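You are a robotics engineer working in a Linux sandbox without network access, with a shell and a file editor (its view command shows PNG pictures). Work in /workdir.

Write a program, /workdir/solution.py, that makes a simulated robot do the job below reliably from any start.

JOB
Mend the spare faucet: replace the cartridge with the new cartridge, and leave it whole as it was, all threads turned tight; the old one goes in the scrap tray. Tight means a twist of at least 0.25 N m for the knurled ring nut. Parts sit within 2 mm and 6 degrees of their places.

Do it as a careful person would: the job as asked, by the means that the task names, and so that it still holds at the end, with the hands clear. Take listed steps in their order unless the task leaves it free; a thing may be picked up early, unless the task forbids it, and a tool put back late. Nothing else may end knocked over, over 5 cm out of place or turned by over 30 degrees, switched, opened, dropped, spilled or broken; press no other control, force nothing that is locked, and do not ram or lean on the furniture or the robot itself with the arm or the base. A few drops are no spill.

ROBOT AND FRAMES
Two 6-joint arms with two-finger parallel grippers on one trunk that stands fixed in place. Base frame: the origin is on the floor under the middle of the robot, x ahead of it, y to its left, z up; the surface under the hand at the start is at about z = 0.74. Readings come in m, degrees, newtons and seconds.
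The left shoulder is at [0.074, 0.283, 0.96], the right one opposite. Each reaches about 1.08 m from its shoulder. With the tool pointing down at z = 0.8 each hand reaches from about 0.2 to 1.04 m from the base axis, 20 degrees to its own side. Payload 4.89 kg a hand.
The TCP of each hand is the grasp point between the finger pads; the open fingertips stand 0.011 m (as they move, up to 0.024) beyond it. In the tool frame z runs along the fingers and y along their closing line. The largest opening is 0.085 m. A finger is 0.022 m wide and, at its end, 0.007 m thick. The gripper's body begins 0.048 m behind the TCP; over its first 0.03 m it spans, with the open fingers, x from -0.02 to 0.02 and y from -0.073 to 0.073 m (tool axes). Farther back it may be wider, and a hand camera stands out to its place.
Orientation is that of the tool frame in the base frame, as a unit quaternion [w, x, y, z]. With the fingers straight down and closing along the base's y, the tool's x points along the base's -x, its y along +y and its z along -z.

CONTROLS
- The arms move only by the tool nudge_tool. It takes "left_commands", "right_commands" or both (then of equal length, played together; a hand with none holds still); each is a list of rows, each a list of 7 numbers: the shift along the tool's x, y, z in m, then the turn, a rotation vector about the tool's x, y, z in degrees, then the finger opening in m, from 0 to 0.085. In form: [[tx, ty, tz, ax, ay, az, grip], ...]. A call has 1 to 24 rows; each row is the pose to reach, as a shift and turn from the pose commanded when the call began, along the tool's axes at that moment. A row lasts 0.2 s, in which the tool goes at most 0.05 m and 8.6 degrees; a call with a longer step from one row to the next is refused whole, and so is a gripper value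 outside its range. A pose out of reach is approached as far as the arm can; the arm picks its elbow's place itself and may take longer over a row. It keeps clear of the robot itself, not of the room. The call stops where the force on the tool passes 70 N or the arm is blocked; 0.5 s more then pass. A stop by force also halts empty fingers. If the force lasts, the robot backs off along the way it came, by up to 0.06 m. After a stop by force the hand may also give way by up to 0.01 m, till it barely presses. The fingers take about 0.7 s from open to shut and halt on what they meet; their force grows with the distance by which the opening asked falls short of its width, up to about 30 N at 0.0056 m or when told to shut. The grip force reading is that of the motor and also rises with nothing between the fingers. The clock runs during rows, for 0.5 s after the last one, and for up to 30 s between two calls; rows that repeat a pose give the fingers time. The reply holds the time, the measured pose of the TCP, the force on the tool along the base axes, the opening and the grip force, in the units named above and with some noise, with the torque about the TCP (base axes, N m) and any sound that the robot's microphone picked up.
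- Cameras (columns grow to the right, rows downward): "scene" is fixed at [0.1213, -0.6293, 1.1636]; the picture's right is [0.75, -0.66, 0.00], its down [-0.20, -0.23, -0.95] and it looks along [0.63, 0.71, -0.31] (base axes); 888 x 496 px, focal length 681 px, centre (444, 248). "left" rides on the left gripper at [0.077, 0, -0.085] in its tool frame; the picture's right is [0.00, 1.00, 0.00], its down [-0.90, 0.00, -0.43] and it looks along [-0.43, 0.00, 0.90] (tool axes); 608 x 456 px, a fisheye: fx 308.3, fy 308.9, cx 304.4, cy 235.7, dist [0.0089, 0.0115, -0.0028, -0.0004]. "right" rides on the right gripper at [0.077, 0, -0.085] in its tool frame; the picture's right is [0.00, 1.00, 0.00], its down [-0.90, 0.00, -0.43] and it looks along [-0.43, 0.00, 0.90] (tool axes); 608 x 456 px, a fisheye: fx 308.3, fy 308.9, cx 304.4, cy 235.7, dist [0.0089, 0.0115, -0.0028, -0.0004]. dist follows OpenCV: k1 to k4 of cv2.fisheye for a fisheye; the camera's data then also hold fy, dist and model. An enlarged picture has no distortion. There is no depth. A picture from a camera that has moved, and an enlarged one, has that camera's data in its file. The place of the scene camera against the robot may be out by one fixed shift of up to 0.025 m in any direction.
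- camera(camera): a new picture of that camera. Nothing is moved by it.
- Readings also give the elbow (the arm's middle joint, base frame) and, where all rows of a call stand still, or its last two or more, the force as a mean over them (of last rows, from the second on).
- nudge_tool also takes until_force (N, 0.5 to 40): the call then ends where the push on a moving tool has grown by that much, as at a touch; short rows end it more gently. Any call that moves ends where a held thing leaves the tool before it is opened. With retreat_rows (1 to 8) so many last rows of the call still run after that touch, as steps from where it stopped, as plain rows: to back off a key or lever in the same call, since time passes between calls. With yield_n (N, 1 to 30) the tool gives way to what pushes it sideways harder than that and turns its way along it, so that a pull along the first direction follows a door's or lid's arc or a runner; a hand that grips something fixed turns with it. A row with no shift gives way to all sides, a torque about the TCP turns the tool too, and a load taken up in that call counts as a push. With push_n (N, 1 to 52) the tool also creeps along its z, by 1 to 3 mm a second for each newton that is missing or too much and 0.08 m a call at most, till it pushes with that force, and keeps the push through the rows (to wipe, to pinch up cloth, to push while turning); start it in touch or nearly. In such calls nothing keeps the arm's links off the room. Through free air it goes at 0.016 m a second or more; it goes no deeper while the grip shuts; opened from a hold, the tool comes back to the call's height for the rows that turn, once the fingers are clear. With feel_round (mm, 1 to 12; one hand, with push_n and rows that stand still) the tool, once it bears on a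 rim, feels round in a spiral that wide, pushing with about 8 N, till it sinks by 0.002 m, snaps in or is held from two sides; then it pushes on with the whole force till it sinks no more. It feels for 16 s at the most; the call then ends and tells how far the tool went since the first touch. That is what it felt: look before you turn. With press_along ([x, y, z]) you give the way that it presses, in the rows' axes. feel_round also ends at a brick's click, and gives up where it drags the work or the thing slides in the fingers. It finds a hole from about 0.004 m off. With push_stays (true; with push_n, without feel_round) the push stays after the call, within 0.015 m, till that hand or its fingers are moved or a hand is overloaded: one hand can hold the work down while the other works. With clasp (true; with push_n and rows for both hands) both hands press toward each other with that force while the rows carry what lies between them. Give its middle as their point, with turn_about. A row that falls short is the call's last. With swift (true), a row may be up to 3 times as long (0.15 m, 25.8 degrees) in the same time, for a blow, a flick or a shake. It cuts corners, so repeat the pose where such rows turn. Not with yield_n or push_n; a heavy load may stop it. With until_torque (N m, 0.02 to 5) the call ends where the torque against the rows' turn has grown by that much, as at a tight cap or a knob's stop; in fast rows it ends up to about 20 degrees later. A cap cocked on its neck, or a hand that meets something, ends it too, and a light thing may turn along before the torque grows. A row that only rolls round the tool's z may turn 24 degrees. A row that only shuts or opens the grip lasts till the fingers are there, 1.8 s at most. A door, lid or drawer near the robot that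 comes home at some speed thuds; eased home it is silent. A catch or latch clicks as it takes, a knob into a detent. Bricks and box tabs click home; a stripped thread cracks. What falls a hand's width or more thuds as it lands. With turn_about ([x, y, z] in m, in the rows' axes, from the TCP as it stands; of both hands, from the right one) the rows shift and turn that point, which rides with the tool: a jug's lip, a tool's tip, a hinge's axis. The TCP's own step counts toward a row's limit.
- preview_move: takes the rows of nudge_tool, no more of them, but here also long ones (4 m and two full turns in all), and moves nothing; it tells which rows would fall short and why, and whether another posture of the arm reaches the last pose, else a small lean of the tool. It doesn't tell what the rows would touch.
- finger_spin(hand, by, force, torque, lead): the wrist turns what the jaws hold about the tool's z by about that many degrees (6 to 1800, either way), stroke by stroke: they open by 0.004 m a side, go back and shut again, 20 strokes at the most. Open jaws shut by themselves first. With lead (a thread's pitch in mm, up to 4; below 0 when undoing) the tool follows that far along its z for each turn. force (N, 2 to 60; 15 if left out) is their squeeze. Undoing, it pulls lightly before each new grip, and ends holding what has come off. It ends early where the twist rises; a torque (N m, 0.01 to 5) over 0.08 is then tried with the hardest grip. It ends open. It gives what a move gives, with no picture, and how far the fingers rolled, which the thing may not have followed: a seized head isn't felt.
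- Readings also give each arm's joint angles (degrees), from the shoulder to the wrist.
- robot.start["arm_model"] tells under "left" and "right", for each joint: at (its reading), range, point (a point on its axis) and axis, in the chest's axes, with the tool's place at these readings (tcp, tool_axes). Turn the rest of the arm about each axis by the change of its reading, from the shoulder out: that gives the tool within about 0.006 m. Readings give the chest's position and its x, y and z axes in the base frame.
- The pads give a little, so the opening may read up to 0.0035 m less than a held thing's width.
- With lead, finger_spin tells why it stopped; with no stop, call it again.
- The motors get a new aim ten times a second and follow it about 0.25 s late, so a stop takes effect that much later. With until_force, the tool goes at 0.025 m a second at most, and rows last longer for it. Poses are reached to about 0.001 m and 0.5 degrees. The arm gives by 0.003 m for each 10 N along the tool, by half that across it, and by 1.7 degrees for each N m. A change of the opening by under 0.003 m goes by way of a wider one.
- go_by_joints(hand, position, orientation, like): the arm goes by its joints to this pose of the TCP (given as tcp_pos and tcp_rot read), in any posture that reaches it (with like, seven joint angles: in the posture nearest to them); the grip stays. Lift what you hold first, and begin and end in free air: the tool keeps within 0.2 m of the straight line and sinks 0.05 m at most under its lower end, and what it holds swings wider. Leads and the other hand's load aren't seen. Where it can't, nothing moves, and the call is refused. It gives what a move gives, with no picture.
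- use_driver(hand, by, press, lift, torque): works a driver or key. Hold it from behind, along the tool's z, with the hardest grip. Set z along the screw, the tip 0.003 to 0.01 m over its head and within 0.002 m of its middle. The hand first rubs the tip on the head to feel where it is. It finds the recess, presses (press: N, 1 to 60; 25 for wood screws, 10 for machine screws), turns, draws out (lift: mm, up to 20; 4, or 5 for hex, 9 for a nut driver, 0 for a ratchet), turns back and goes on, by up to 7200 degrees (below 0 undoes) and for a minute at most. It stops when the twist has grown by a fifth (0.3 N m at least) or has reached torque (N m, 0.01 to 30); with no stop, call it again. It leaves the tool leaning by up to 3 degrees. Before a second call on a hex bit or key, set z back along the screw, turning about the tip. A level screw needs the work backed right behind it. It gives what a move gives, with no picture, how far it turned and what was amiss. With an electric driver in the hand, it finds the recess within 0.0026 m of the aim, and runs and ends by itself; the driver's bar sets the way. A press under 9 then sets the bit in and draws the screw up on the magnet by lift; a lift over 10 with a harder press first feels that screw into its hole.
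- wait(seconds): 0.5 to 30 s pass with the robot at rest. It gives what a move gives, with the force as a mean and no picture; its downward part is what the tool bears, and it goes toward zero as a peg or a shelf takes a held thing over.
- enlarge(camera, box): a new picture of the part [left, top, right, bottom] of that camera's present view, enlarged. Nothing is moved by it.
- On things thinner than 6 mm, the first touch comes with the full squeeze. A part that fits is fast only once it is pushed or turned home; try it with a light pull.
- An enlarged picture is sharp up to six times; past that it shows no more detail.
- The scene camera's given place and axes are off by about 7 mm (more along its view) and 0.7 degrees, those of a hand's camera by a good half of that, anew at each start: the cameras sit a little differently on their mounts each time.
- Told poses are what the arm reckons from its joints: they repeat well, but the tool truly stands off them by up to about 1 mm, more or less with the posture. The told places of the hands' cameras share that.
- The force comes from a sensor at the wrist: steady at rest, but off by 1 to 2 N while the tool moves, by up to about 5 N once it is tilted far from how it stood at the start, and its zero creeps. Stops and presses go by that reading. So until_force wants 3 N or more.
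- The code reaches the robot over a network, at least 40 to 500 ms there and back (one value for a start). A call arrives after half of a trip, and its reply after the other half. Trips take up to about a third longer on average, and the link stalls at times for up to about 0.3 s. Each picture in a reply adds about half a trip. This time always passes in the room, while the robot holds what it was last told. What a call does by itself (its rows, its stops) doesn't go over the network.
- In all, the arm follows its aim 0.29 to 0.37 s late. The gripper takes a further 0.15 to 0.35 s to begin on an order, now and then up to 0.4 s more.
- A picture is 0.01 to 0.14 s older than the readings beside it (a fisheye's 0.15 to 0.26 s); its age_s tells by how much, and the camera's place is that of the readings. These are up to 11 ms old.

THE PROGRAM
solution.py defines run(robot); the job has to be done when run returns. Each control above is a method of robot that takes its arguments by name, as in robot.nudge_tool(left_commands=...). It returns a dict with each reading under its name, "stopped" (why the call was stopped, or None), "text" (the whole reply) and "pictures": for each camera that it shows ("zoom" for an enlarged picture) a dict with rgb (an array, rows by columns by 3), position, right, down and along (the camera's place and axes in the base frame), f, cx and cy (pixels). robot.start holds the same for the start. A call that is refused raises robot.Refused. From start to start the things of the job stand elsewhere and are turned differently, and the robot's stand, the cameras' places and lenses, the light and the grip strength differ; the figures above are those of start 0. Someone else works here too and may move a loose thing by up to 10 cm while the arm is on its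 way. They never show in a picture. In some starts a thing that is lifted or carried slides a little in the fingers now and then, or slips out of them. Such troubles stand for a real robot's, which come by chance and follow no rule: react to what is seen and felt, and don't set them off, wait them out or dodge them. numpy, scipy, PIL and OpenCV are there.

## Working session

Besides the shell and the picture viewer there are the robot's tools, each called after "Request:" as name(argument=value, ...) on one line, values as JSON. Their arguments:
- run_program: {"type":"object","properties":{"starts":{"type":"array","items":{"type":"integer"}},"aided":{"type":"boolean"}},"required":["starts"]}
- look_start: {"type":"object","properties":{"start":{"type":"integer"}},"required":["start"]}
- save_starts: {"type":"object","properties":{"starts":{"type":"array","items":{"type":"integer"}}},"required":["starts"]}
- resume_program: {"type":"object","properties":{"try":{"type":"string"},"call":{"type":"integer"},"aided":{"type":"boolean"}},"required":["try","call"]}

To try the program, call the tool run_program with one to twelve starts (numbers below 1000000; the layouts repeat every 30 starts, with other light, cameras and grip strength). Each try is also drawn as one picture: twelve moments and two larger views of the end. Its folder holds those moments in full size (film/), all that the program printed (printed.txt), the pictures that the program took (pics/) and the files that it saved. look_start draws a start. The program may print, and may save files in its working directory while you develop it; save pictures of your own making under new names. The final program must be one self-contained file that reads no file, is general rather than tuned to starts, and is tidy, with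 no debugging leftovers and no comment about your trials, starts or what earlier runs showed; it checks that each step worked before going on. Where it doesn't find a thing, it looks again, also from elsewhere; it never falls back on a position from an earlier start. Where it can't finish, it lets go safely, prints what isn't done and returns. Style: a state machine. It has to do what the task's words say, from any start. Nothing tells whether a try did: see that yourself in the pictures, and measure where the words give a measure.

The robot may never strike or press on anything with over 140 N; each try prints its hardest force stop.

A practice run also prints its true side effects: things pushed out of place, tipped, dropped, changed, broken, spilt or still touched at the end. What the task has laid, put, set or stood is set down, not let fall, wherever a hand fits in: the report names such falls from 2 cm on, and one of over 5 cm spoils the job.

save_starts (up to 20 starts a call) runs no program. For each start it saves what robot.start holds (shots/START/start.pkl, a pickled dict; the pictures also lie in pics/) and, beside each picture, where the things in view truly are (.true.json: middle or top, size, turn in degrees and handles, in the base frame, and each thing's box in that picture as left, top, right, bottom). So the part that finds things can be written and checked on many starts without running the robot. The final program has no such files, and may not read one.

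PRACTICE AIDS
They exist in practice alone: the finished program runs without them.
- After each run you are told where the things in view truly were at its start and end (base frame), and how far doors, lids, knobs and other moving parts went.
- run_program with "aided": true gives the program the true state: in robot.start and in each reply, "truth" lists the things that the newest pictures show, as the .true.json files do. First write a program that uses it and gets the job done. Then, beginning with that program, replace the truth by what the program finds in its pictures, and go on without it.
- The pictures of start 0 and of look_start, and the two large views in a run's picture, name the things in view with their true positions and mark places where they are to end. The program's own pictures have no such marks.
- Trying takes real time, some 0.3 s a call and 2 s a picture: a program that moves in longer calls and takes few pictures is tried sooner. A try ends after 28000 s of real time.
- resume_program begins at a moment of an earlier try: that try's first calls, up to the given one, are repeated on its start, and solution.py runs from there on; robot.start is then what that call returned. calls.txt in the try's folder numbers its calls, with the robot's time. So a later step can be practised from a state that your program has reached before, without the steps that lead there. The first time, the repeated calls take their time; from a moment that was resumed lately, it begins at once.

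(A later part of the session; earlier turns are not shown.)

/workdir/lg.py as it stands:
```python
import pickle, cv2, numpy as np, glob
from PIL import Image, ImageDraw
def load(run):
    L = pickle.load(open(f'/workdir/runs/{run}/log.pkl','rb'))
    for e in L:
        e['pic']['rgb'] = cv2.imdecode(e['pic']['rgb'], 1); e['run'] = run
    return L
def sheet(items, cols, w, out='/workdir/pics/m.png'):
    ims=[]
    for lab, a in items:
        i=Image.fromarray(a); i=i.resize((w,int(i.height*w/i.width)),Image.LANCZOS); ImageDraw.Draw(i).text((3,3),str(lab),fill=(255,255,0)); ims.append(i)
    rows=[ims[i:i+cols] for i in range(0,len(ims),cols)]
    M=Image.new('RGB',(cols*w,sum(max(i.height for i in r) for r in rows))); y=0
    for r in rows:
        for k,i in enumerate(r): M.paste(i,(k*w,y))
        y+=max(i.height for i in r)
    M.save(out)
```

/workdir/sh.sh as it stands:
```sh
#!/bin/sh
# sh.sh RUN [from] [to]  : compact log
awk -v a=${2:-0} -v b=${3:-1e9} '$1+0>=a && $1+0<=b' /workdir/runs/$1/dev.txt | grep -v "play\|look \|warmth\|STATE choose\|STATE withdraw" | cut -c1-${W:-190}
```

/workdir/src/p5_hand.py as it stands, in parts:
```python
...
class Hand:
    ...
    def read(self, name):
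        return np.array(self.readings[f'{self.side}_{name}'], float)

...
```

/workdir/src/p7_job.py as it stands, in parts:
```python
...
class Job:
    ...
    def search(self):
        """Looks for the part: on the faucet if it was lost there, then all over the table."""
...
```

```bash
cd /workdir; W=200 ./sh.sh 032_start106 440 | grep -v "glance\|rehearse\|tray" | cut -c1-200 | head -150
```

```text
 452.7   part ring nut 0.88 (575.2 -144.1 749.1 y-2.6 t23.9) mid[ 574.  -147.5  757.3] T[[0.576, -0.147, 0.758] y189.0 t25 z0.737] 0.4s
 452.7   IDENT ring nut 0.88 (575.2 -144.1 749.7 y-2.6 t23.9) mid[ 574.  -147.5  757.9] T[[0.576, -0.147, 0.758] y189.0 t25 z0.737] 8.2s
 452.7 STATE grasp ring nut
 465.2   part ring nut 0.90 (576.0 -143.7 749.9 y-2.9 t23.8) mid[ 574.8 -147.1  758.1] T[[0.576, -0.147, 0.758] y189.0 t25 z0.737] 0.2s
 476.9   part ring nut 0.85 (575.7 -143.9 749.5 y-2.9 t24.4) mid[ 574.4 -147.4  757.7] T[[0.576, -0.147, 0.758] y189.0 t25 z0.737] 0.2s
 479.4 STATE lift ring nut
 479.4   WAY [0. 0. 4.] 0.3s
 486.3 STATE fit ring nut
 491.1   faucet 0.92 (627.1 -66.9 740.0 y-19.5 t0.0) T[[0.588, -0.052, 0.796] y-20.0 t0 z0.74] 0.7s
 491.1   load (-0.3 0.0 24.3 y67.9 t180.0) world (628.1 -67.9 915.7 y92.2 t0.1) match 0.41 T[[0.628, -0.068, 0.925] y-79.0 t1 z0.915] 0.3s
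 500.7 INJECT ring nut fit l p[627.2 -66.3 875.1] yaw -19.8 lean 0 w 48.1 F[2.2 2.  7.5] Tz 0.01
 505.3 TROUBLE Setback('there is nothing under the ring nut') T[[0.628, -0.067, 0.859] y-79.0 t0 z0.85]
 505.3 STATE park ring nut
 506.4 INJECT ring nut park l p[626.7 -67.2 892.1] yaw -19.8 lean 0 w 48.1 F[ 0.   0.1 -1.3] Tz -0.01
 514.5   load (-4.9 -0.1 35.7 y69.6 t155.2) world (474.3 -33.3 899.0 y110.1 t24.3) match 0.57 T[[0.476, -0.033, 0.897] y-60.0 t20 z0.877] 0.3s
 514.5   spot (440.0 100.0 740.0 y20.0 t0.0) [25. -1.  0.] j7 -54 4.2s
 523.4   carry [array([ 0.47, -0.03,  0.93]), array([0.44, 0.09, 0.81])] 0.1s
 524.7 TROUBLE Setback('the ring nut did not come to stand') T[[0.44, 0.099, 0.772] y207.0 t3 z0.761]
 524.7 STATE park ring nut
 529.6 TROUBLE Dropped('the ring nut slipped out of the fingers') T[[0.483, 0.035, 0.884] y-65.0 t26 z0.862]
 529.6     ['heard: thud']
 531.0 STATE search ring nut
 548.6   part ring nut 0.58 (438.8 -1.7 762.7 y-1.5 t17.1) mid[439.5   0.9 771.3] T[[0.613, 0.077, 0.764] y28.0 t90 z0.731] 0.3s
 548.6   part ring nut 0.54 (442.5 -2.2 766.2 y163.2 t33.0) mid[437.9  -0.3 773.8] T[[0.613, 0.077, 0.764] y28.0 t90 z0.731] 0.3s
 548.6   part ring nut 0.44 (435.7 3.6 769.3 y108.5 t136.2) mid[439.3  -1.5 762.8] T[[0.613, 0.077, 0.764] y28.0 t90 z0.731] 0.4s
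 548.6   IDENT ring nut 0.58 (438.8 -1.7 762.7 y-1.5 t17.1) mid[439.5   0.9 771.3] T[[0.613, 0.077, 0.764] y28.0 t90 z0.731] 9.6s
 564.5   part ring nut 0.52 (585.5 -62.6 784.8 y-131.4 t98.3) mid[588.3 -54.2 783.5] T[[0.613, 0.077, 0.764] y28.0 t90 z0.731] 0.3s
 564.5   part ring nut 0.43 (585.1 -42.5 779.1 y-25.3 t88.8) mid[582.1 -51.  779.3] T[[0.613, 0.077, 0.764] y28.0 t90 z0.731] 0.4s
 564.5   part ring nut 0.59 (587.1 -47.4 778.1 y-104.2 t73.8) mid[585.1 -55.8 780.6] T[[0.613, 0.077, 0.764] y28.0 t90 z0.731] 0.4s
 564.5   IDENT ring nut 0.59 (587.1 -47.4 778.1 y-104.2 t73.8) mid[585.1 -55.8 780.6] T[[0.613, 0.077, 0.764] y28.0 t90 z0.731] 9.5s
 590.1   part ring nut 0.90 (619.6 81.2 763.1 y177.1 t89.9) mid[611.7  76.9 763.2] T[[0.613, 0.077, 0.764] y28.0 t90 z0.731] 0.4s
 590.1   IDENT ring nut 0.91 (619.6 81.2 764.0 y118.7 t90.0) mid[611.7  76.9 764. ] T[[0.613, 0.077, 0.764] y28.0 t90 z0.731] 2.5s
 590.1 STATE grasp ring nut
 590.1 STATE turn_up ring nut
 590.1   PLAN left [0. 0. 9.] 0.0475 p [0.595 0.071 0.775] yaw -145 lean [ 11. -45.   0.] j7 -123 pad [ 4.  0. 20.] stance 0 0.5s
 603.6   part ring nut 0.93 (619.8 81.2 761.5 y-159.3 t89.6) mid[611.9  76.9 761.6] T[[0.613, 0.077, 0.764] y28.0 t90 z0.731] 0.5s
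 603.6   PLAN left [0. 0. 9.] 0.0475 p [0.596 0.071 0.775] yaw -145 lean [ 12. -45.   0.] j7 -123 pad [ 4.  0. 20.] stance 0 0.4s
 624.5 STATE lift ring nut
 624.5   WAY [0. 0. 4.] 0.0s
 629.9 STATE park ring nut
 631.0   load (10.4 0.0 26.3 y-159.2 t135.0) world (620.0 81.3 809.3 y-173.7 t89.9) match 0.40 T[[0.613, 0.078, 0.809] y29.0 t90 z0.776] 0.3s
 631.0   spot (440.0 100.0 740.0 y-100.0 t0.0) [-45.  -4.   0.] j7 -82 3.6s
 640.6   carry [array([0.6 , 0.07, 0.82]), array([0.44, 0.11, 0.82]), array([0.44, 0.11, 0.81])] 0.1s
 652.5 STATE search ring nut
 667.0   part ring nut 0.82 (437.4 99.7 739.1 y-0.1 t1.7) mid[437.6  99.9 748.1] T[[0.439, 0.1, 0.749] y114.0 t0 z0.74] 0.4s
 667.0   part ring nut 0.50 (433.2 104.2 763.5 y3.2 t147.4) mid[436.8 101.  755.9] T[[0.439, 0.1, 0.749] y114.0 t0 z0.74] 0.4s
 667.0   part ring nut 0.34 (424.0 87.0 775.8 y-89.2 t102.2) mid[431.7  91.4 773.9] T[[0.439, 0.1, 0.749] y114.0 t0 z0.74] 0.1s
 667.0   IDENT ring nut 0.82 (437.6 99.9 740.0 y-0.1 t0.0) mid[437.6  99.9 749. ] T[[0.439, 0.1, 0.749] y114.0 t0 z0.74] 5.0s
 667.0 STATE grasp ring nut
 674.5   part ring nut 0.91 (437.3 99.9 741.2 y-0.2 t0.0) mid[437.3  99.9 750.2] T[[0.439, 0.1, 0.749] y114.0 t0 z0.74] 0.2s
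 686.2   part ring nut 0.76 (438.2 100.0 739.3 y-0.2 t0.0) mid[438.2 100.  748.3] T[[0.439, 0.1, 0.749] y114.0 t0 z0.74] 0.3s
 688.8 STATE lift ring nut
 688.8   WAY [0. 0. 4.] 0.0s
 695.4 STATE fit ring nut
 699.4   faucet 0.88 (649.4 -75.2 740.0 y-19.3 t0.0) T[[0.61, -0.061, 0.796] y-20.0 t0 z0.74] 0.7s
 702.4   faucet 0.80 (649.4 -75.7 740.0 y-19.2 t0.0) T[[0.61, -0.061, 0.796] y-20.0 t0 z0.74] 0.7s
 702.4   load (-2.0 -0.5 26.6 y-179.9 t179.5) world (650.9 -76.2 913.6 y-19.4 t0.5) match 0.82 T[[0.651, -0.076, 0.924] y95.0 t0 z0.915] 0.3s
 716.4 STATE tighten ring nut
 772.4   faucet 0.78 (649.3 -76.0 740.1 y-19.3 t0.0) T[[0.61, -0.061, 0.796] y-20.0 t0 z0.74] 1.1s
 800.4 STATE check ring nut
 804.6   faucet 0.82 (649.3 -75.8 740.0 y-19.2 t0.0) T[[0.61, -0.061, 0.796] y-20.0 t0 z0.74] 0.7s
 804.6   on faucet ring nut (-0.2 -0.0 0.1 y-0.0 t0.5) T[[0.65, -0.075, 0.855] y78.0 t0 z0.846]
 804.6 STATE grasp dome
 808.9   part dome 0.88 (438.6 -0.9 739.5 y-40.0 t0.0) mid[438.6  -0.9 755.8] T[[0.441, -0.001, 0.757] y-41.0 t0 z0.74] 0.3s
 820.6   part dome 0.90 (439.6 -0.8 739.5 y-40.0 t0.0) mid[439.6  -0.8 755.9] T[[0.441, -0.001, 0.757] y-41.0 t0 z0.74] 0.4s
 823.3 STATE lift dome
 823.3   WAY [0. 0. 4.] 0.0s
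 830.0 STATE fit dome
 833.6   faucet 0.89 (649.2 -75.6 740.0 y-19.3 t0.0) T[[0.61, -0.061, 0.796] y-20.0 t0 z0.74] 0.9s
 833.6   load (0.0 0.0 28.0 y-140.0 t180.0) world (648.6 -76.7 912.4 y-59.6 t0.2) match 0.27 T[[0.651, -0.077, 0.929] y-60.0 t0 z0.912] 0.5s
 846.1     ['heard: snap']
 854.0 STATE check dome
 857.8   faucet 0.82 (649.4 -75.7 740.0 y-19.3 t0.0) T[[0.61, -0.061, 0.796] y-20.0 t0 z0.74] 0.9s
 857.8   on faucet dome (0.0 -0.1 -0.2 y-0.0 t0.2) T[[0.65, -0.075, 0.857] y-61.0 t0 z0.84]
 857.8 STATE grasp lever
 857.8 STATE turn_up lever
 857.8   PLAN right [ 0.  0. 10.] 0.0436 p [ 0.639 -0.193  0.768] yaw 111 lean [-0.  0.  0.] j7 102 pad [ 0.  0. 16.] stance 180 1.1s
 874.2   part lever 0.87 (641.4 -192.6 760.2 y110.6 t179.2) mid[ 652.9 -222.9  749.1] T[[0.652, -0.224, 0.751] y-69.0 t180 z0.74] 1.6s
 874.2   PLAN right [ 0.  0. 10.] 0.0436 p [ 0.641 -0.193  0.768] yaw 111 lean [ 0. -0.  0.] j7 102 pad [ 0. -0. 16.] stance 180 0.4s
 893.9 STATE lift lever
 893.9   WAY [-9.  3.  4.] 0.3s
 899.9 STATE park lever
 901.0   load (0.0 0.0 6.2 y180.0 t0.0) world (631.8 -189.0 813.6 y110.5 t179.7) match 0.55 T[[0.643, -0.22, 0.803] y-70.0 t180 z0.791] 0.8s
 901.0   spot (423.8 -71.9 762.0 y120.0 t180.0) [-0.  0.  0.] j7 92 1.8s
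 911.2   carry [array([ 0.63, -0.19,  0.82]), array([ 0.63, -0.19,  0.88]), array([ 0.42, -0.07,  0.88]), array([ 0.42, -0.07,  0.81])] 0.2s
 922.6 STATE search lever
 946.4   part lever 0.83 (422.8 -73.6 757.2 y120.1 t179.4) mid[ 439.2 -101.7  746.6] T[[0.441, -0.101, 0.751] y-60.0 t180 z0.74] 1.4s
 946.4   part lever 0.57 (422.4 -69.5 742.8 y120.5 t9.9) mid[438.8 -99.  748.6] T[[0.441, -0.101, 0.751] y-60.0 t180 z0.74] 1.6s
 946.4   part lever 0.50 (419.8 -76.1 749.2 y117.5 t96.6) mid[444.1 -99.3 742.6] T[[0.441, -0.101, 0.751] y-60.0 t180 z0.74] 1.4s
 946.4   IDENT lever 0.84 (423.0 -73.3 762.0 y120.0 t180.0) mid[ 439.1 -101.4  751.1] T[[0.441, -0.101, 0.751] y-60.0 t180 z0.74] 19.8s
 946.4 STATE grasp lever
 946.4 STATE turn_up lever
 946.4   PLAN right [-72.    0.   15.5] 0.0184 p [ 0.466 -0.148  0.762] yaw -60 lean [56. 32.  0.] j7 -30 pad [-8. -0. 20.] stance 50 0.1s
 981.5   part lever 0.81 (425.5 -71.7 759.5 y118.8 t179.2) mid[ 441.3 -100.   748.5] T[[0.441, -0.101, 0.751] y-60.0 t180 z0.74] 1.6s
 981.5   PLAN right [-72.    0.   15.5] 0.0184 p [ 0.467 -0.148  0.762] yaw -61 lean [57. 31.  0.] j7 -31 pad [-8. -0. 20.] stance 50 0.1s
 999.6 STATE lift lever
 999.6   WAY [0. 0. 4.] 0.0s
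1005.0 STATE park lever
1006.1   load (36.1 -0.0 78.9 y0.0 t65.0) world (426.2 -72.3 819.3 y118.7 t180.0) match 0.77 T[[0.441, -0.101, 0.808] y-60.0 t180 z0.797] 1.3s
1006.1   spot (440.0 32.4 756.6 y90.0 t50.0) [65. -0.  0.] j7 75 0.5s
1015.1   carry [array([ 0.47, -0.15,  0.82]), array([ 0.44, -0.02,  0.86])] 0.1s
1026.0 STATE search lever
1058.8   part lever 0.82 (445.9 19.9 738.2 y77.5 t2.5) mid[439.3 -11.9 748.8] T[[0.441, -0.012, 0.751] y77.0 t0 z0.74] 1.6s
1058.8   part lever 0.58 (446.8 19.5 755.5 y81.5 t178.0) mid[441.7 -12.4 744.3] T[[0.441, -0.012, 0.751] y77.0 t0 z0.74] 2.6s
1058.8   part lever 0.35 (441.0 22.6 766.8 y91.8 t102.1) mid[431.3  -8.6 756.7] T[[0.441, -0.012, 0.751] y77.0 t0 z0.74] 0.2s
1058.8   IDENT lever 0.82 (446.3 19.7 740.1 y77.5 t0.0) mid[439.3 -11.9 751. ] T[[0.441, -0.012, 0.751] y77.0 t0 z0.74] 20.7s
1058.8 STATE grasp lever
1083.6   part lever 0.81 (446.5 18.6 741.4 y77.1 t0.0) mid[439.3 -13.  752.3] T[[0.441, -0.012, 0.751] y77.0 t0 z0.74] 0.7s
1095.7   part lever 0.88 (447.0 19.4 739.9 y77.0 t0.0) mid[439.7 -12.1 750.9] T[[0.441, -0.012, 0.751] y77.0 t0 z0.74] 0.8s
1098.7 STATE lift lever
1098.7   WAY [0. 0. 4.] 0.0s
1105.2 STATE fit lever
1109.7   faucet 0.89 (649.4 -75.7 740.0 y-19.3 t0.0) T[[0.61, -0.061, 0.796] y-20.0 t0 z0.74] 1.3s
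1109.7   load (0.0 -0.0 24.3 y180.0 t180.0) world (650.1 -75.4 915.3 y-19.0 t0.2) match 0.39 T[[0.62, -0.065, 0.925] y-19.0 t0 z0.914] 1.3s
1114.8     ['heard: snap']
1125.0 STATE check lever
1128.5   faucet 0.91 (649.3 -75.8 740.0 y-19.3 t0.0) T[[0.61, -0.061, 0.796] y-20.0 t0 z0.74] 1.2s
1128.5   on faucet lever (-0.2 -0.0 0.4 y0.4 t0.7) T[[0.619, -0.065, 0.889] y-19.0 t0 z0.878]
1128.5 STATE inspect lever
1137.5   part old cartridge 0.89 (685.0 -352.0 743.7 y-0.3 t0.0) mid[ 685.  -352.   778.2] T[[0.685, -0.352, 0.779] y0.0 t0 z0.744] 1.7s
1140.6 STATE finish old cartridge
```

View /workdir/runs/032_start106/film.png

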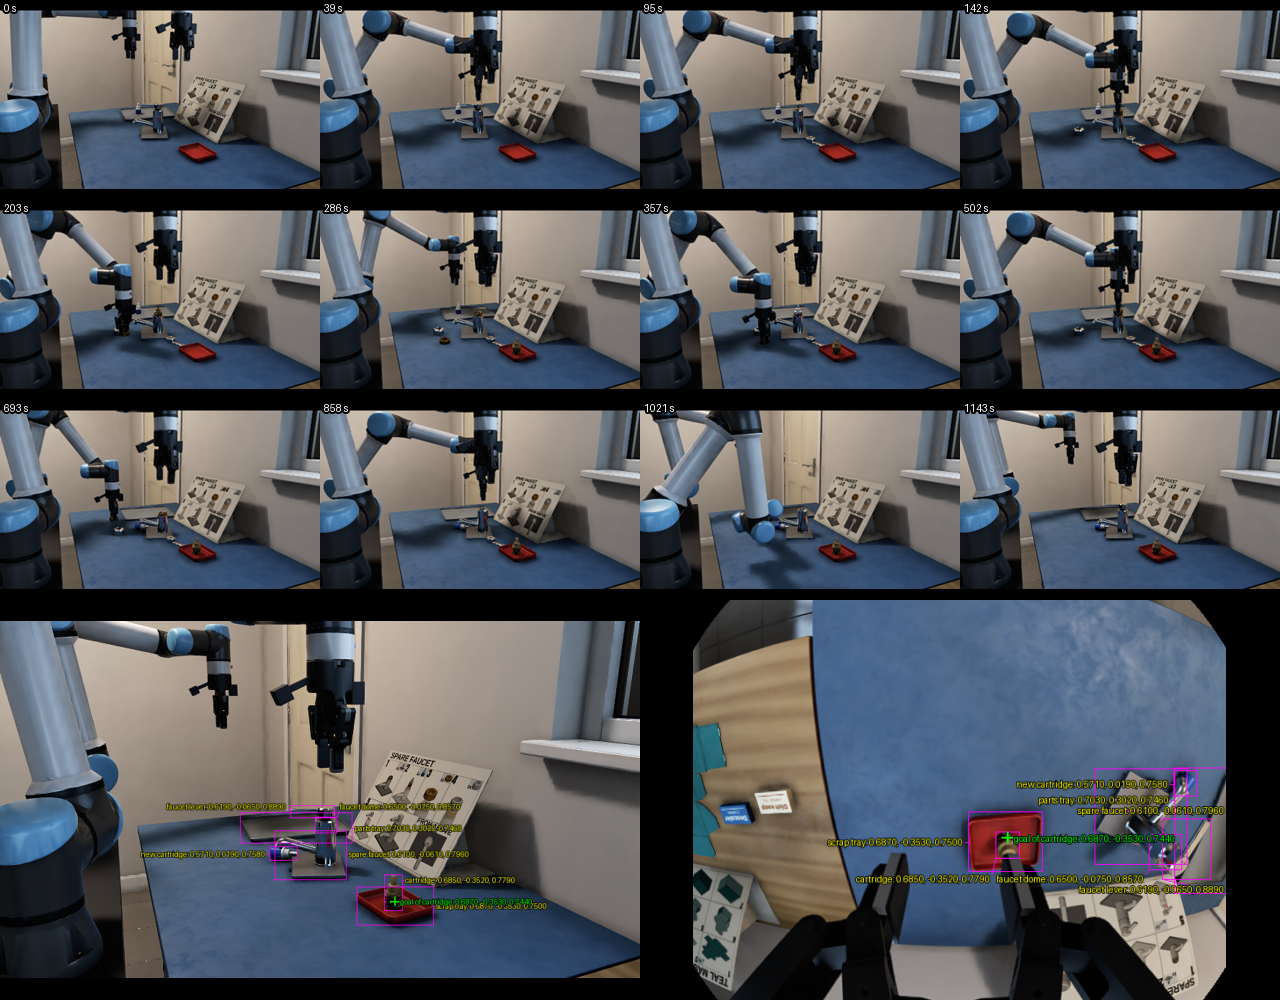

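```bash
cd /workdir && for r in 109 120 108; do echo == $r; awk '/STATE fit lever/{f=1} f' runs/032_start$r/dev.txt | cut -c1-170 | head -28; done; grep -h "on faucet lever" runs/0{25,26,27,30,32}_*/dev.txt | cut -c1-140
```

```text
== 109
 853.8 STATE fit lever
 856.5     play 9   l p[697.    5.8 939.5] yaw -59.7 lean 0 w 43.5 F[-1.9 -1.1 -0.9] Tz 0.03
 857.8   look 69 left zoom
 857.8   faucet 0.90 (696.6 5.4 740.0 y-60.1 t0.0) T[[0.676, 0.042, 0.796] y-60.0 t0 z0.74] 1.4s
 857.8   load (-0.2 -0.1 27.1 y179.8 t179.1) world (697.1 5.7 912.9 y-59.7 t0.9) match 0.77 T[[0.68, 0.035, 0.925] y-59.0 t1 z0.914] 1.0s
 862.2     play 2   l p[697.5   5.1 928.2] yaw -60.4 lean 1 w 43.5 F[-1.3 -1.  -0.7] Tz 0.03
 863.4     play 1   l p[696.2   4.9 927.9] yaw -60.4 lean 1 w 43.5 F[-1.3 -1.  -0.9] Tz 0.04
 866.4     play 18 {'until_force': 4} STOP l p[697.3   4.6 916.8] yaw -60.1 lean 1 w 43.5 F[-1.5 -1.5 -1.3] Tz 0.01
 868.2     play 4   l p[697.    4.7 916.8] yaw -60.1 lean 0 w 43.5 F[-0.6 -3.8  5.9] Tz 0.00
 870.1     play 5   l p[696.3   5.4 924.3] yaw -60.1 lean 1 w 43.5 F[-1.6 -0.9 -1.1] Tz 0.02
 871.5     play 2   l p[696.3   5.4 940.1] yaw -60.1 lean 0 w 43.5 F[-1.8 -1.1 -1.4] Tz 0.01
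 872.8   look 70 left zoom
 872.8   faucet 0.90 (696.5 5.3 740.0 y-60.0 t0.0) T[[0.676, 0.042, 0.796] y-60.0 t0 z0.74] 1.4s
 872.8   load (1.7 -0.5 25.4 y179.8 t179.7) world (695.2 6.7 914.6 y-59.9 t0.6) match 0.86 T[[0.679, 0.035, 0.925] y-60.0 t1 z0.914] 1.0s
 877.1     play 2   l p[698.2   3.5 926.6] yaw -60.1 lean 0 w 43.5 F[-1.6 -1.3 -0.6] Tz 0.04
 878.2     play 1   l p[697.9   4.9 926. ] yaw -60.1 lean 0 w 43.5 F[-1.5 -1.1 -0.5] Tz 0.03
 878.2     ['heard: snap']
 882.7     play 18 {'until_force': 4} STOP l p[697.6   4.7 904. ] yaw -60.1 lean 0 w 43.5 F[-1.3 -1.  -1.4] Tz 0.05
 884.5     play 4   l p[697.6   4.7 904. ] yaw -60.1 lean 0 w 43.5 F[-3.3 -0.1  7.8] Tz 0.05
 886.2     play 4   l p[697.6   4.7 904. ] yaw -60.1 lean 0 w 43.5 F[-1.3 -0.5  0.7] Tz 0.05
 886.2     ['heard: pop']
 888.0     play 1   l p[697.6   4.7 904. ] yaw -60.7 lean 0 w 49.9 F[-1.2 -1.   0.5] Tz 0.03
 889.6     play 1   l p[697.6   4.7 904. ] yaw -60.7 lean 0 w 62.1 F[-1.1 -1.   0.1] Tz 0.03
 889.6 STATE check lever
 889.6   rehearse True left [0.7  0.   0.94] [0. 0. 0.]
 891.4     play 3   l p[698.3   4.8 939.6] yaw -60.7 lean 0 w 62.1 F[-1.4 -0.9 -0.3] Tz 0.03
 893.7     play 7   l p[696.7   4.9 940. ] yaw -110.0 lean 0 w 62.1 F[-1.2 -1.2  0.1] Tz 0.02
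 895.0   look 71 left zoom
== 120
 841.0 STATE fit lever
 843.5     play 8   l p[760.9 110.4 939. ] yaw 28.8 lean 0 w 43.7 F[ 0.5  0.5 -1. ] Tz -0.01
 844.7   look 80 left zoom
 844.7   faucet 0.92 (760.0 109.6 740.1 y28.6 t0.0) T[[0.723, 0.088, 0.796] y28.0 t0 z0.74] 1.3s
 844.7   load (0.0 0.0 24.4 y-180.0 t180.0) world (760.9 110.5 914.7 y28.7 t0.1) match 0.46 T[[0.732, 0.094, 0.924] y29.0 t0 z0.913] 0.9s
 848.7     play 2   l p[759.3 109.2 925.1] yaw 28.7 lean 0 w 43.7 F[ 1.  -0.1 -0.8] Tz 0.02
 849.8     play 1   l p[760.7 109.9 925.8] yaw 28.8 lean 0 w 43.7 F[ 0.5  0.  -1.1] Tz 0.01
 849.8     ['heard: snap']
 854.0     play 18 {'until_force': 4} STOP l p[760.7 109.2 904.6] yaw 28.8 lean 0 w 43.7 F[ 0.2 -0.7 -2.6] Tz 0.02
 855.6     play 4   l p[760.7 109.2 904.6] yaw 28.8 lean 0 w 43.7 F[-2.5 -1.8  6.4] Tz 0.02
 857.3     play 4   l p[760.7 109.2 904.6] yaw 28.8 lean 0 w 43.7 F[ 0.  -0.2 -0.4] Tz 0.01
 857.3     ['heard: pop']
 858.8     play 1   l p[760.7 109.2 904.3] yaw 28.5 lean 0 w 49.7 F[ 0.6  0.3 -0.2] Tz 0.02
 860.4     play 1   l p[760.7 109.2 904.4] yaw 28.5 lean 0 w 61.7 F[ 1.   0.1 -0.3] Tz 0.02
 860.4 STATE check lever
 860.4   rehearse True left [0.76 0.11 0.94] [0. 0. 0.]
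 862.1     play 3   l p[760.3 109.5 939.5] yaw 28.5 lean 0 w 61.7 F[ 0.7  0.4 -0.6] Tz 0.00
 863.1     play 1   l p[760.2 109.5 940.5] yaw 28.5 lean 0 w 61.7 F[ 1.1 -0.1 -0.9] Tz 0.00
 864.3   look 81 left zoom
 864.3   faucet 0.94 (760.2 109.6 740.1 y28.6 t0.0) T[[0.723, 0.088, 0.796] y28.0 t0 z0.74] 1.5s
 864.3   on faucet lever (-0.3 0.1 0.1 y-0.2 t1.4) T[[0.732, 0.093, 0.887] y29.0 t4 z0.872]
 864.3 STATE choose lever
 864.3 STATE inspect lever
 870.1     play 12   l p[ 499.1  439.9 1078.7] yaw 0.2 lean 0 w 61.7 F[ 1.2 -0.5 -0.1] Tz 0.00
 872.6     play 8   r p[ 726.8 -298.3  939.1] yaw 0.1 lean 0 w 84.7 F[-0.6 -0.3  0.1] Tz 0.02
 873.8   look 82 right zoom
 873.8   part old cartridge 0.90 (727.3 -298.4 744.8 y0.3 t0.0) mid[ 727.3 -298.4  779.3] T[[0.727, -0.298, 0.779] y0.0 t0 z0.744] 1.9s
 877.2   look 83 right wide
== 108
 765.6 STATE fit lever
 768.7     play 11   l p[781.6 -28.2 939.9] yaw -0.2 lean 0 w 43.7 F[ 0.4  0.4 -1. ] Tz 0.01
 770.0   look 63 left zoom
 770.0   faucet 0.92 (781.4 -27.4 740.0 y-0.1 t0.0) T[[0.74, -0.025, 0.796] y0.0 t0 z0.74] 1.4s
 770.0   load (0.0 0.0 24.6 y180.0 t180.0) world (781.6 -28.0 915.6 y-0.2 t0.1) match 0.43 T[[0.75, -0.026, 0.925] y-1.0 t0 z0.913] 1.4s
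 774.4     play 2   l p[780.9 -28.  925.3] yaw -0.1 lean 0 w 43.7 F[0.7 0.3 0. ] Tz 0.03
 775.4     play 1   l p[781.5 -27.1 926. ] yaw -0.1 lean 0 w 43.7 F[ 0.3  0.1 -0.2] Tz 0.02
 775.4     ['heard: snap']
 779.5     play 15 {'until_force': 4} STOP l p[781.7 -26.5 904.5] yaw -0.1 lean 0 w 43.7 F[-0.5  2.4  0. ] Tz 0.02
 781.1     play 4   l p[781.7 -26.5 904.5] yaw -0.1 lean 0 w 43.7 F[0.7 4.  7.4] Tz 0.01
 782.7     play 4   l p[781.7 -26.5 904.5] yaw -0.1 lean 0 w 43.7 F[1.4 3.1 0.6] Tz 0.02
 783.9     play 1   l p[781.1 -27.2 904.8] yaw -0.1 lean 0 w 49.6 F[0.8 0.3 1.1] Tz 0.00
 785.3     play 1   l p[781.1 -27.2 904.8] yaw -0.1 lean 0 w 61.6 F[0.4 0.2 1. ] Tz 0.01
 785.3 STATE check lever
 785.3   rehearse True left [ 0.78 -0.03  0.94] [0. 0. 0.]
 786.9     play 3   l p[780.9 -27.2 939.6] yaw -0.1 lean 0 w 61.6 F[0.6 0.3 0.3] Tz 0.00
 789.1     play 7   l p[782.  -27.  940.2] yaw 50.1 lean 0 w 61.6 F[1.  0.  1.2] Tz 0.00
 790.3   look 64 left zoom
 790.3   faucet 0.92 (781.4 -27.5 740.0 y-0.1 t0.0) T[[0.74, -0.025, 0.796] y0.0 t0 z0.74] 1.3s
 790.3   on faucet lever (-0.1 -0.1 0.8 y-0.8 t0.6) T[[0.75, -0.025, 0.889] y-1.0 t0 z0.878]
 790.3 STATE choose lever
 790.3 STATE inspect lever
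 796.4     play 15   l p[ 500.3  440.5 1078.9] yaw 0.1 lean 0 w 61.6 F[0.6 0.  0.7] Tz 0.00
 798.8     play 8   r p[ 748.9 -346.3  940.4] yaw -0.1 lean 0 w 84.8 F[0.4 0.5 0.4] Tz -0.02
 800.0   look 65 right zoom
 800.0   part old cartridge 0.89 (749.8 -346.5 744.1 y-1.0 t0.0) mid[ 749.8 -346.5  778.6] T[[0.749, -0.348, 0.779] y-1.0 t0 z0.744] 1.8s
 803.3   look 66 right wide
 803.3   tray (750.0 -346.0 740.0 y90.0 t0.0) [0.751, -0.346, 0.75]
1549.6   on faucet lever (0.0 0.1 0.5 y-1.0 t0.4) T[[0.659, -0.019, 0.889] y18.0 t0 z0.878]
 816.1   on faucet lever (-0.0 -0.0 0.2 y0.1 t0.5) T[[0.782, -0.015, 0.889] y39.0 t0 z0.878]
 617.6   on faucet lever (-0.1 -0.0 0.7 y1.0 t0.3) T[[0.642, 0.168, 0.889] y-11.0 t0 z0.878]
1079.2   on faucet lever (-0.2 -0.1 -0.2 y-0.1 t0.9) T[[0.599, -0.055, 0.889] y-18.0 t0 z0.878]
 538.0   on faucet lever (0.0 -0.0 -0.3 y-0.8 t0.1) T[[0.608, -0.017, 0.889] y58.0 t0 z0.878]
 559.1   on faucet lever (0.1 -0.1 0.7 y-0.6 t0.5) T[[0.75, -0.025, 0.889] y-1.0 t0 z0.878]
 689.7   on faucet lever (-0.1 -0.2 0.4 y2.2 t0.5) T[[0.68, 0.034, 0.889] y-59.0 t0 z0.878]
 544.9   on faucet lever (-0.1 0.0 0.5 y0.3 t0.7) T[[0.633, 0.055, 0.889] y19.0 t0 z0.878]
  64.5   on faucet lever None T[[0.631, 0.102, 0.757] y178.0 t89 z0.728]
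1074.6   on faucet lever None T[[0.686, -0.413, 0.751] y-73.0 t180 z0.74]
1265.2   on faucet lever (-0.0 -0.0 0.6 y-0.3 t0.6) T[[0.746, 0.021, 0.889] y-1.0 t0 z0.878]
 670.9   on faucet lever (-0.1 -0.0 0.3 y0.2 t0.7) T[[0.658, -0.092, 0.889] y18.0 t0 z0.878]
 698.8   on faucet lever (-0.3 0.1 0.4 y-0.3 t1.0) T[[0.73, 0.025, 0.889] y11.0 t0 z0.878]
 634.0   on faucet lever (-0.1 -0.0 0.3 y-0.6 t0.6) T[[0.766, -0.038, 0.889] y-6.0 t0 z0.878]
 613.9   on faucet lever (-0.1 0.1 0.4 y0.2 t0.5) T[[0.638, 0.033, 0.889] y49.0 t0 z0.878]
 773.5   on faucet lever (-0.2 -0.1 0.7 y-0.2 t0.6) T[[0.764, 0.084, 0.889] y-30.0 t0 z0.878]
 598.4   on faucet lever (-0.2 0.0 0.5 y-0.3 t0.3) T[[0.782, -0.015, 0.889] y39.0 t0 z0.878]
 736.2   on faucet lever (-0.1 0.0 0.2 y-0.4 t0.7) T[[0.642, 0.17, 0.889] y-14.0 t0 z0.878]
  59.3   on faucet lever None T[[0.652, -0.224, 0.751] y-69.0 t180 z0.74]
1128.5   on faucet lever (-0.2 -0.0 0.4 y0.4 t0.7) T[[0.619, -0.065, 0.889] y-19.0 t0 z0.878]
 672.2   on faucet lever (-0.1 0.0 0.2 y-0.9 t0.4) T[[0.608, -0.017, 0.889] y58.0 t0 z0.878]
 790.3   on faucet lever (-0.1 -0.1 0.8 y-0.8 t0.6) T[[0.75, -0.025, 0.889] y-1.0 t0 z0.878]
  73.6   on faucet lever None T[[0.48, -0.145, 0.757] y2.0 t89 z0.728]
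 895.0   on faucet lever (-0.2 -0.1 -0.2 y-1.8 t0.7) T[[0.681, 0.034, 0.887] y-60.0 t4 z0.872]
 864.3   on faucet lever (-0.3 0.1 0.1 y-0.2 t1.4) T[[0.732, 0.093, 0.887] y29.0 t4 z0.872]
 924.1   on faucet lever (-0.0 0.0 0.7 y-0.6 t0.4) T[[0.721, 0.014, 0.889] y-10.0 t0 z0.878]
 634.3   on faucet lever (-0.2 0.1 0.5 y-0.2 t0.7) T[[0.565, 0.027, 0.889] y-4.0 t0 z0.878]
```

```bash
cd /workdir && python3 - <<'EOF'
import glob,re
for d in sorted(glob.glob('runs/0[23][0-9]_*')):
    if d[5:8] not in ('025','026','030','032'): continue
    try: L=open(d+'/dev.txt').read().splitlines()
    except: continue
    st=None; out=[]
    for i,l in enumerate(L):
        m=re.search(r'STATE (\w+) (.*)',l)
        if m: st=m[1]+':'+m[2][:4]
        m=re.search(r"heard: (.*)'",l)
        if m and re.search('pop|snap',m[1]):
            nx=next(x for x in L[i+1:] if 'play' in x or 'look' in x)
            k=re.search(r'play (\d+)',nx)
            out.append(f"{st}/{m[1]}/{k and k[1]}")
    print(d[5:],' '.join(out))
EOF
```

```text
025_start34 grasp:leve/pop/1 lift:dome/pop/8 fit:dome/snap/23 fit:leve/snap/18
025_start39 lift:leve/pop/8 lift:dome/pop/8 fit:dome/snap/23 fit:leve/snap/8
025_start44 lift:leve/pop/8 lift:dome/pop/8
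025_start45 grasp:leve/pop/1 lift:dome/pop/8 fit:dome/snap/15 fit:leve/snap/10
026_start46 lift:leve/pop/8 lift:dome/pop/8 fit:dome/snap/23 fit:leve/snap/18
026_start47 lift:leve/pop/8 lift:dome/pop/8 fit:dome/snap/23 fit:leve/snap/9
026_start48 lift:leve/pop/8 lift:dome/pop/8 fit:dome/snap/23 fit:leve/snap/4
026_start49 grasp:leve/pop/1 lift:dome/pop/8 fit:dome/snap/16 fit:leve/snap/18
026_start72 grasp:leve/pop/1 lift:dome/pop/8 fit:dome/snap/23 fit:leve/snap/18
026_start73 grasp:leve/pop/1 lift:dome/pop/8 fit:dome/snap/23 fit:leve/snap/18
030_start100 grasp:leve/pop/1 lift:dome/pop/8 fit:dome/snap/23 fit:leve/snap/10
030_start101 lift:leve/pop/8 lift:dome/pop/8 fit:dome/snap/23 fit:leve/snap/17
030_start96 lift:leve/pop/8 lift:dome/pop/8 fit:dome/snap/24 fit:leve/snap/18
030_start97 grasp:leve/pop/1 lift:dome/pop/8 fit:dome/snap/23 fit:leve/snap/10
030_start98 lift:leve/pop/8 lift:dome/pop/8 fit:dome/snap/23 fit:leve/snap/9
030_start99 lift:leve/pop/8 grasp:dome/pop/1 fit:dome/snap/15 fit:leve/snap/5
032_start105 grasp:leve/pop/1 lift:dome/pop/8 fit:dome/snap/23 fit:leve/snap/18
032_start106 grasp:leve/pop/1 lift:dome/pop/8 fit:dome/snap/7 fit:leve/snap/18
032_start107 lift:leve/pop/8 lift:dome/pop/8 fit:dome/snap/23 grasp:dome/pop/1 fit:dome/snap/23 fit:leve/snap/9
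032_start108 grasp:leve/pop/1 lift:dome/pop/8 fit:dome/snap/23 fit:leve/snap/15
032_start109 lift:leve/pop/8 lift:dome/pop/8 fit:dome/snap/4 fit:leve/snap/18 fit:leve/pop/1
032_start120 grasp:leve/pop/1 lift:dome/pop/8 fit:dome/snap/10 fit:leve/snap/18 fit:leve/pop/1
032_start121 lift:leve/pop/8 lift:dome/pop/8 fit:dome/snap/23 fit:leve/snap/10
032_start122 lift:leve/pop/8 lift:dome/pop/8 fit:dome/snap/24 fit:leve/snap/18
```

```bash
cd /workdir && python3 - <<'EOF'
import glob,re
import numpy as np
for part in ('lever','dome'):
  for d in sorted(glob.glob('runs/0[23][0-9]_*')):
    if d[5:8] not in ('025','026','030','032'): continue
    try: L=open(d+'/dev.txt').read().splitlines()
    except: continue
    idx=[i for i,l in enumerate(L) if 'STATE check '+part in l]
    for i in idx:
        P=[l for l in L[i-12:i] if 'play' in l][-6:]
        s=[]
        for l in P:
            m=re.search(r'p\[\s*(\S+)\s+(\S+)\s+(\S+?)\s*\] yaw (\S+) lean \d+ w (\S+) F\[(.*?)\] Tz (\S+)',l)
            F=np.array(m[6].split(),float); s.append((np.array([m[1],m[2],m[3]],float),float(m[4]),F,float(m[7])))
        F0=s[-1][2]
        print(part,d[5:].ljust(13),'POP' if any('pop' in l for l in L[i-6:i]) else '   ','touch',(s[1][2]-F0).round(1),'press',(s[2][2]-F0).round(1),'eased',(s[3][2]-F0).round(1),'z %.1f'%s[3][0][2],'moved',(s[4][0]-s[3][0]).round(1),'%.1f'%(s[4][1]-s[3][1]))
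EOF
```

```text
lever 025_start34       touch [-0.4 -0.5 -0.9] press [ 3.9  2.2 -1. ] eased [2.  3.2 8.5] z 904.0 moved [-0.1  0.   0.1] 0.0
lever 025_start39       touch [ 0.6  0.2 -1.4] press [ 0.7  0.9 -1.6] eased [-0.9  1.2  6.7] z 905.0 moved [0. 0. 0.] 0.0
lever 025_start45       touch [ 2.8 -1.8 -0.1] press [ 2.2 -1.9 -1. ] eased [ 0.9 -1.1  8.4] z 903.2 moved [0. 0. 0.] 0.0
lever 026_start46       touch [ 0.1 -0.1 -1.1] press [-0.6 -1.  -1. ] eased [ 0.8 -2.2  6.9] z 903.8 moved [ 0.  -0.1  0. ] 0.0
lever 026_start47       touch [ 1.6  3.1 -0.4] press [ 2.8  3.2 -3.6] eased [0.4 4.3 7. ] z 902.3 moved [0.  0.  0.1] 0.0
lever 026_start48       touch [-5.3  4.4  2.8] press [-3.7  3.5  0.4] eased [-1.2  1.7  6.6] z 904.0 moved [0. 0. 0.] 0.0
lever 026_start49       touch [ 0.   0.4 -0.5] press [ 1.6 -0.4 -2.9] eased [-1.3  1.   7.3] z 903.2 moved [0. 0. 0.] 0.0
lever 026_start72       touch [ 0.6 -0.1 -1.2] press [-0.4  0.1 -2.5] eased [-2.2  1.3  7.8] z 905.9 moved [-0.1  0.   0. ] -0.1
lever 026_start73       touch [ 0.1  0.1 -1.9] press [ 0.5  0.5 -1.6] eased [-1.4  1.1  6.5] z 903.5 moved [0. 0. 0.] 0.0
lever 030_start100      touch [-0.4  1.7 -1.9] press [-5.4  1.2  8.2] eased [-3.4  2.   0.3] z 904.3 moved [ 0.5 -0.7  0. ] 0.0
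lever 030_start101      touch [-0.5 -0.1  0.4] press [-1.8  0.   7.2] eased [-0.6 -0.3  2.2] z 903.1 moved [ 0.  0. -1.] -0.5
lever 030_start96       touch [ 1.2 -0.9 -2.7] press [-0.6  0.2  5.9] eased [ 0.2 -0.3 -0.2] z 903.1 moved [0.  0.  0.1] 0.0
lever 030_start97       touch [ 4.7 -3.3 -3.2] press [ 2.3 -2.1  7.5] eased [ 3.6 -2.9 -0.8] z 903.7 moved [0.  0.  0.1] 0.0
lever 030_start98       touch [ 0.4 -0.4 -2.3] press [-1.9  0.7  6.2] eased [-0.8 -0.6 -0.8] z 904.1 moved [0. 0. 0.] 0.0
lever 030_start99       touch [ 1.3 -0.4 -2. ] press [ 3.4 -1.   5.7] eased [ 4.2 -1.9 -1.2] z 905.1 moved [-0.8  0.4  0.1] 0.0
lever 032_start105      touch [-1.3  1.8 -1.2] press [-4.3  3.9  8.6] eased [-1.9  2.9  0.3] z 903.7 moved [0. 0. 0.] 0.0
lever 032_start106      touch [-3.1  2.  -1.9] press [-5.   2.9  7.6] eased [-3.8  2.2  0. ] z 903.6 moved [0.  0.1 0. ] 0.0
lever 032_start107      touch [ 0.3  1.1 -1.6] press [-1.7  1.5  8.2] eased [ 0.  -0.2  0.3] z 913.5 moved [0.1 0.  0. ] 0.1
lever 032_start108      touch [-0.9  2.2 -1. ] press [0.3 3.8 6.4] eased [ 1.   2.9 -0.4] z 904.5 moved [-0.6 -0.7  0.3] 0.0
lever 032_start109  POP touch [-0.2  0.  -1.5] press [-2.2  0.9  7.7] eased [-0.2  0.5  0.6] z 904.0 moved [0. 0. 0.] -0.6
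lever 032_start120  POP touch [-0.8 -0.8 -2.3] press [-3.5 -1.9  6.7] eased [-1.  -0.3 -0.1] z 904.6 moved [ 0.   0.  -0.3] -0.3
lever 032_start121      touch [ 1.8  2.5 -1.7] press [0.6 3.3 7.8] eased [2.2 2.6 0. ] z 903.7 moved [-0.6 -1.   0. ] 0.0
lever 032_start122      touch [ 0.5 -0.7 -2. ] press [-1.7  1.   8.3] eased [-0.1  0.  -0.1] z 903.2 moved [0. 0. 0.] 0.0
dome 025_start34       touch [-0.2 -0.1 -0.4] press [-1.9 -0.5 -1.9] eased [-3.6  0.9  7.4] z 868.5 moved [0. 0. 0.] 0.0
dome 025_start39       touch [ 0.   0.5 -0.9] press [ 0.2  0.8 -1.5] eased [-2.1  1.3  6.8] z 868.7 moved [0. 0. 0.] 0.0
dome 025_start45       touch [-1.1 -2.8  1.6] press [ 1.  -2.7 -1.8] eased [ 0.2 -3.7  8.2] z 867.9 moved [0. 0. 0.] 0.0
dome 026_start46       touch [ 0.   0.8 -0.2] press [-1.2 -2.5 -1.1] eased [-1.2 -3.9  7.7] z 868.3 moved [0.  0.1 0. ] 0.0
dome 026_start47       touch [ 0.   0.3 -1. ] press [-1.4  1.2 -1.8] eased [-4.5  4.   8.3] z 868.2 moved [0.  0.1 0. ] 0.0
dome 026_start48       touch [ 0.   0.2 -0.4] press [-1.   1.2  0.1] eased [-4.5  3.9  7.6] z 869.3 moved [0. 0. 0.] 0.1
dome 026_start49       touch [ 2.1 -1.1  1.5] press [ 5.2 -3.7 -0.6] eased [ 4.9 -3.5  8.7] z 868.7 moved [0. 0. 0.] 0.0
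dome 026_start72       touch [ 0.1 -0.1 -0.2] press [-1.3 -0.4 -1.5] eased [-5.2 -0.3  8.4] z 868.8 moved [0.  0.1 0. ] 0.0
dome 026_start73       touch [ 0.6 -0.1 -0.5] press [ 0.6 -2.1 -0.5] eased [-2.1 -2.   7. ] z 868.1 moved [0.  0.  0.1] 0.0
dome 030_start100      touch [-2.8  0.6 -0.7] press [-7.5  2.2  7.9] eased [-5.8  1.3  0.6] z 868.2 moved [0.  0.1 0. ] 0.0
dome 030_start101      touch [-2.7  1.5 -1. ] press [-6.1  3.9  8.5] eased [-4.9  3.   1.2] z 868.0 moved [-0.1  0.1  0. ] 0.0
dome 030_start96       touch [0.1 0.7 0.3] press [-0.4  3.1  7.3] eased [0.7 2.7 2. ] z 867.5 moved [-0.4 -0.5 -0.5] 0.6
dome 030_start97       touch [ 0.4 -1.1 -0.1] press [-1.2 -3.5  7.9] eased [ 1.  -4.4 -0.3] z 868.2 moved [0. 0. 0.] 0.0
dome 030_start98       touch [-0.7  1.4  0.1] press [-4.4  5.5  9.5] eased [-2.6  4.6  1.5] z 868.6 moved [0.  0.1 0. ] 0.0
dome 030_start99       touch [-1.5  0.9 -0.8] press [-5.3  4.5  6.8] eased [-4.9  4.5 -0.1] z 867.9 moved [ 0.   0.1 -0.1] 0.0
dome 032_start105      touch [ 0.4  0.8 -0.9] press [-2.   1.9  8.5] eased [0.  0.3 0.4] z 868.4 moved [0. 0. 0.] 0.0
dome 032_start106      touch [-1.9  1.1 -1.6] press [-4.4  5.7  8.2] eased [-3.   4.7  0.4] z 867.7 moved [0.  0.1 0. ] 0.0
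dome 032_start107      touch [-0.3  1.1 -0.5] press [-2.2  5.5  8.7] eased [-0.5  4.2  0.3] z 868.0 moved [0. 0. 0.] 0.0
dome 032_start108      touch [-1.4  1.9 -0.1] press [-3.7  3.3  7.2] eased [-2.7  2.5  0.4] z 868.3 moved [ 1.2 -0.7  0.1] 0.0
dome 032_start109      touch [ 1.3 -1.1 -0.4] press [ 2.9 -1.8  6.9] eased [ 4.5 -2.6 -1.1] z 868.9 moved [0.1 0.  0. ] 0.0
dome 032_start120      touch [ 0.6 -3.6 -0.6] press [ 1.6 -3.8  7.8] eased [ 3.  -4.5  0.3] z 868.6 moved [0.1 0.  0. ] 0.0
dome 032_start121      touch [ 2.4  1.1 -1.4] press [0.8 2.9 8.4] eased [2.5 2.1 0.8] z 868.6 moved [-0.7 -0.5  0.1] 0.0
dome 032_start122      touch [ 0.4 -0.4 -0.4] press [-1.1  3.6  8.7] eased [ 0.6  2.6 -0.3] z 868.4 moved [-0.3 -1.  -0.1] 0.0
```

```bash
cd /workdir; python3 - <<'EOF'
import lg, glob, numpy as np
ims=[]
for run in ('032_start108','032_start121','032_start122','032_start120'):
    L=lg.load(run)
    z=[e for e in L if e['part']=='new cartridge' and e['pic'].get('model')!='fisheye']
    s=[e for e in z if e['tag']=='search'][-2:]+[e for e in z if e['tag']=='check'][-1:]
    o=[e for e in L if e['part']=='old cartridge' and e['tag']=='grasp'][:1]
    for e in s+o:
        a=e['pic']['rgb']; h=a.shape[0]
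        ims.append((run[-3:]+' '+e['tag']+' '+str(e['truth']['new cartridge']['yaw']),a[h//6:-h//6,h//6:-h//6]))
lg.sheet(ims,4,400)
EOF
```

```text
(no output)
```

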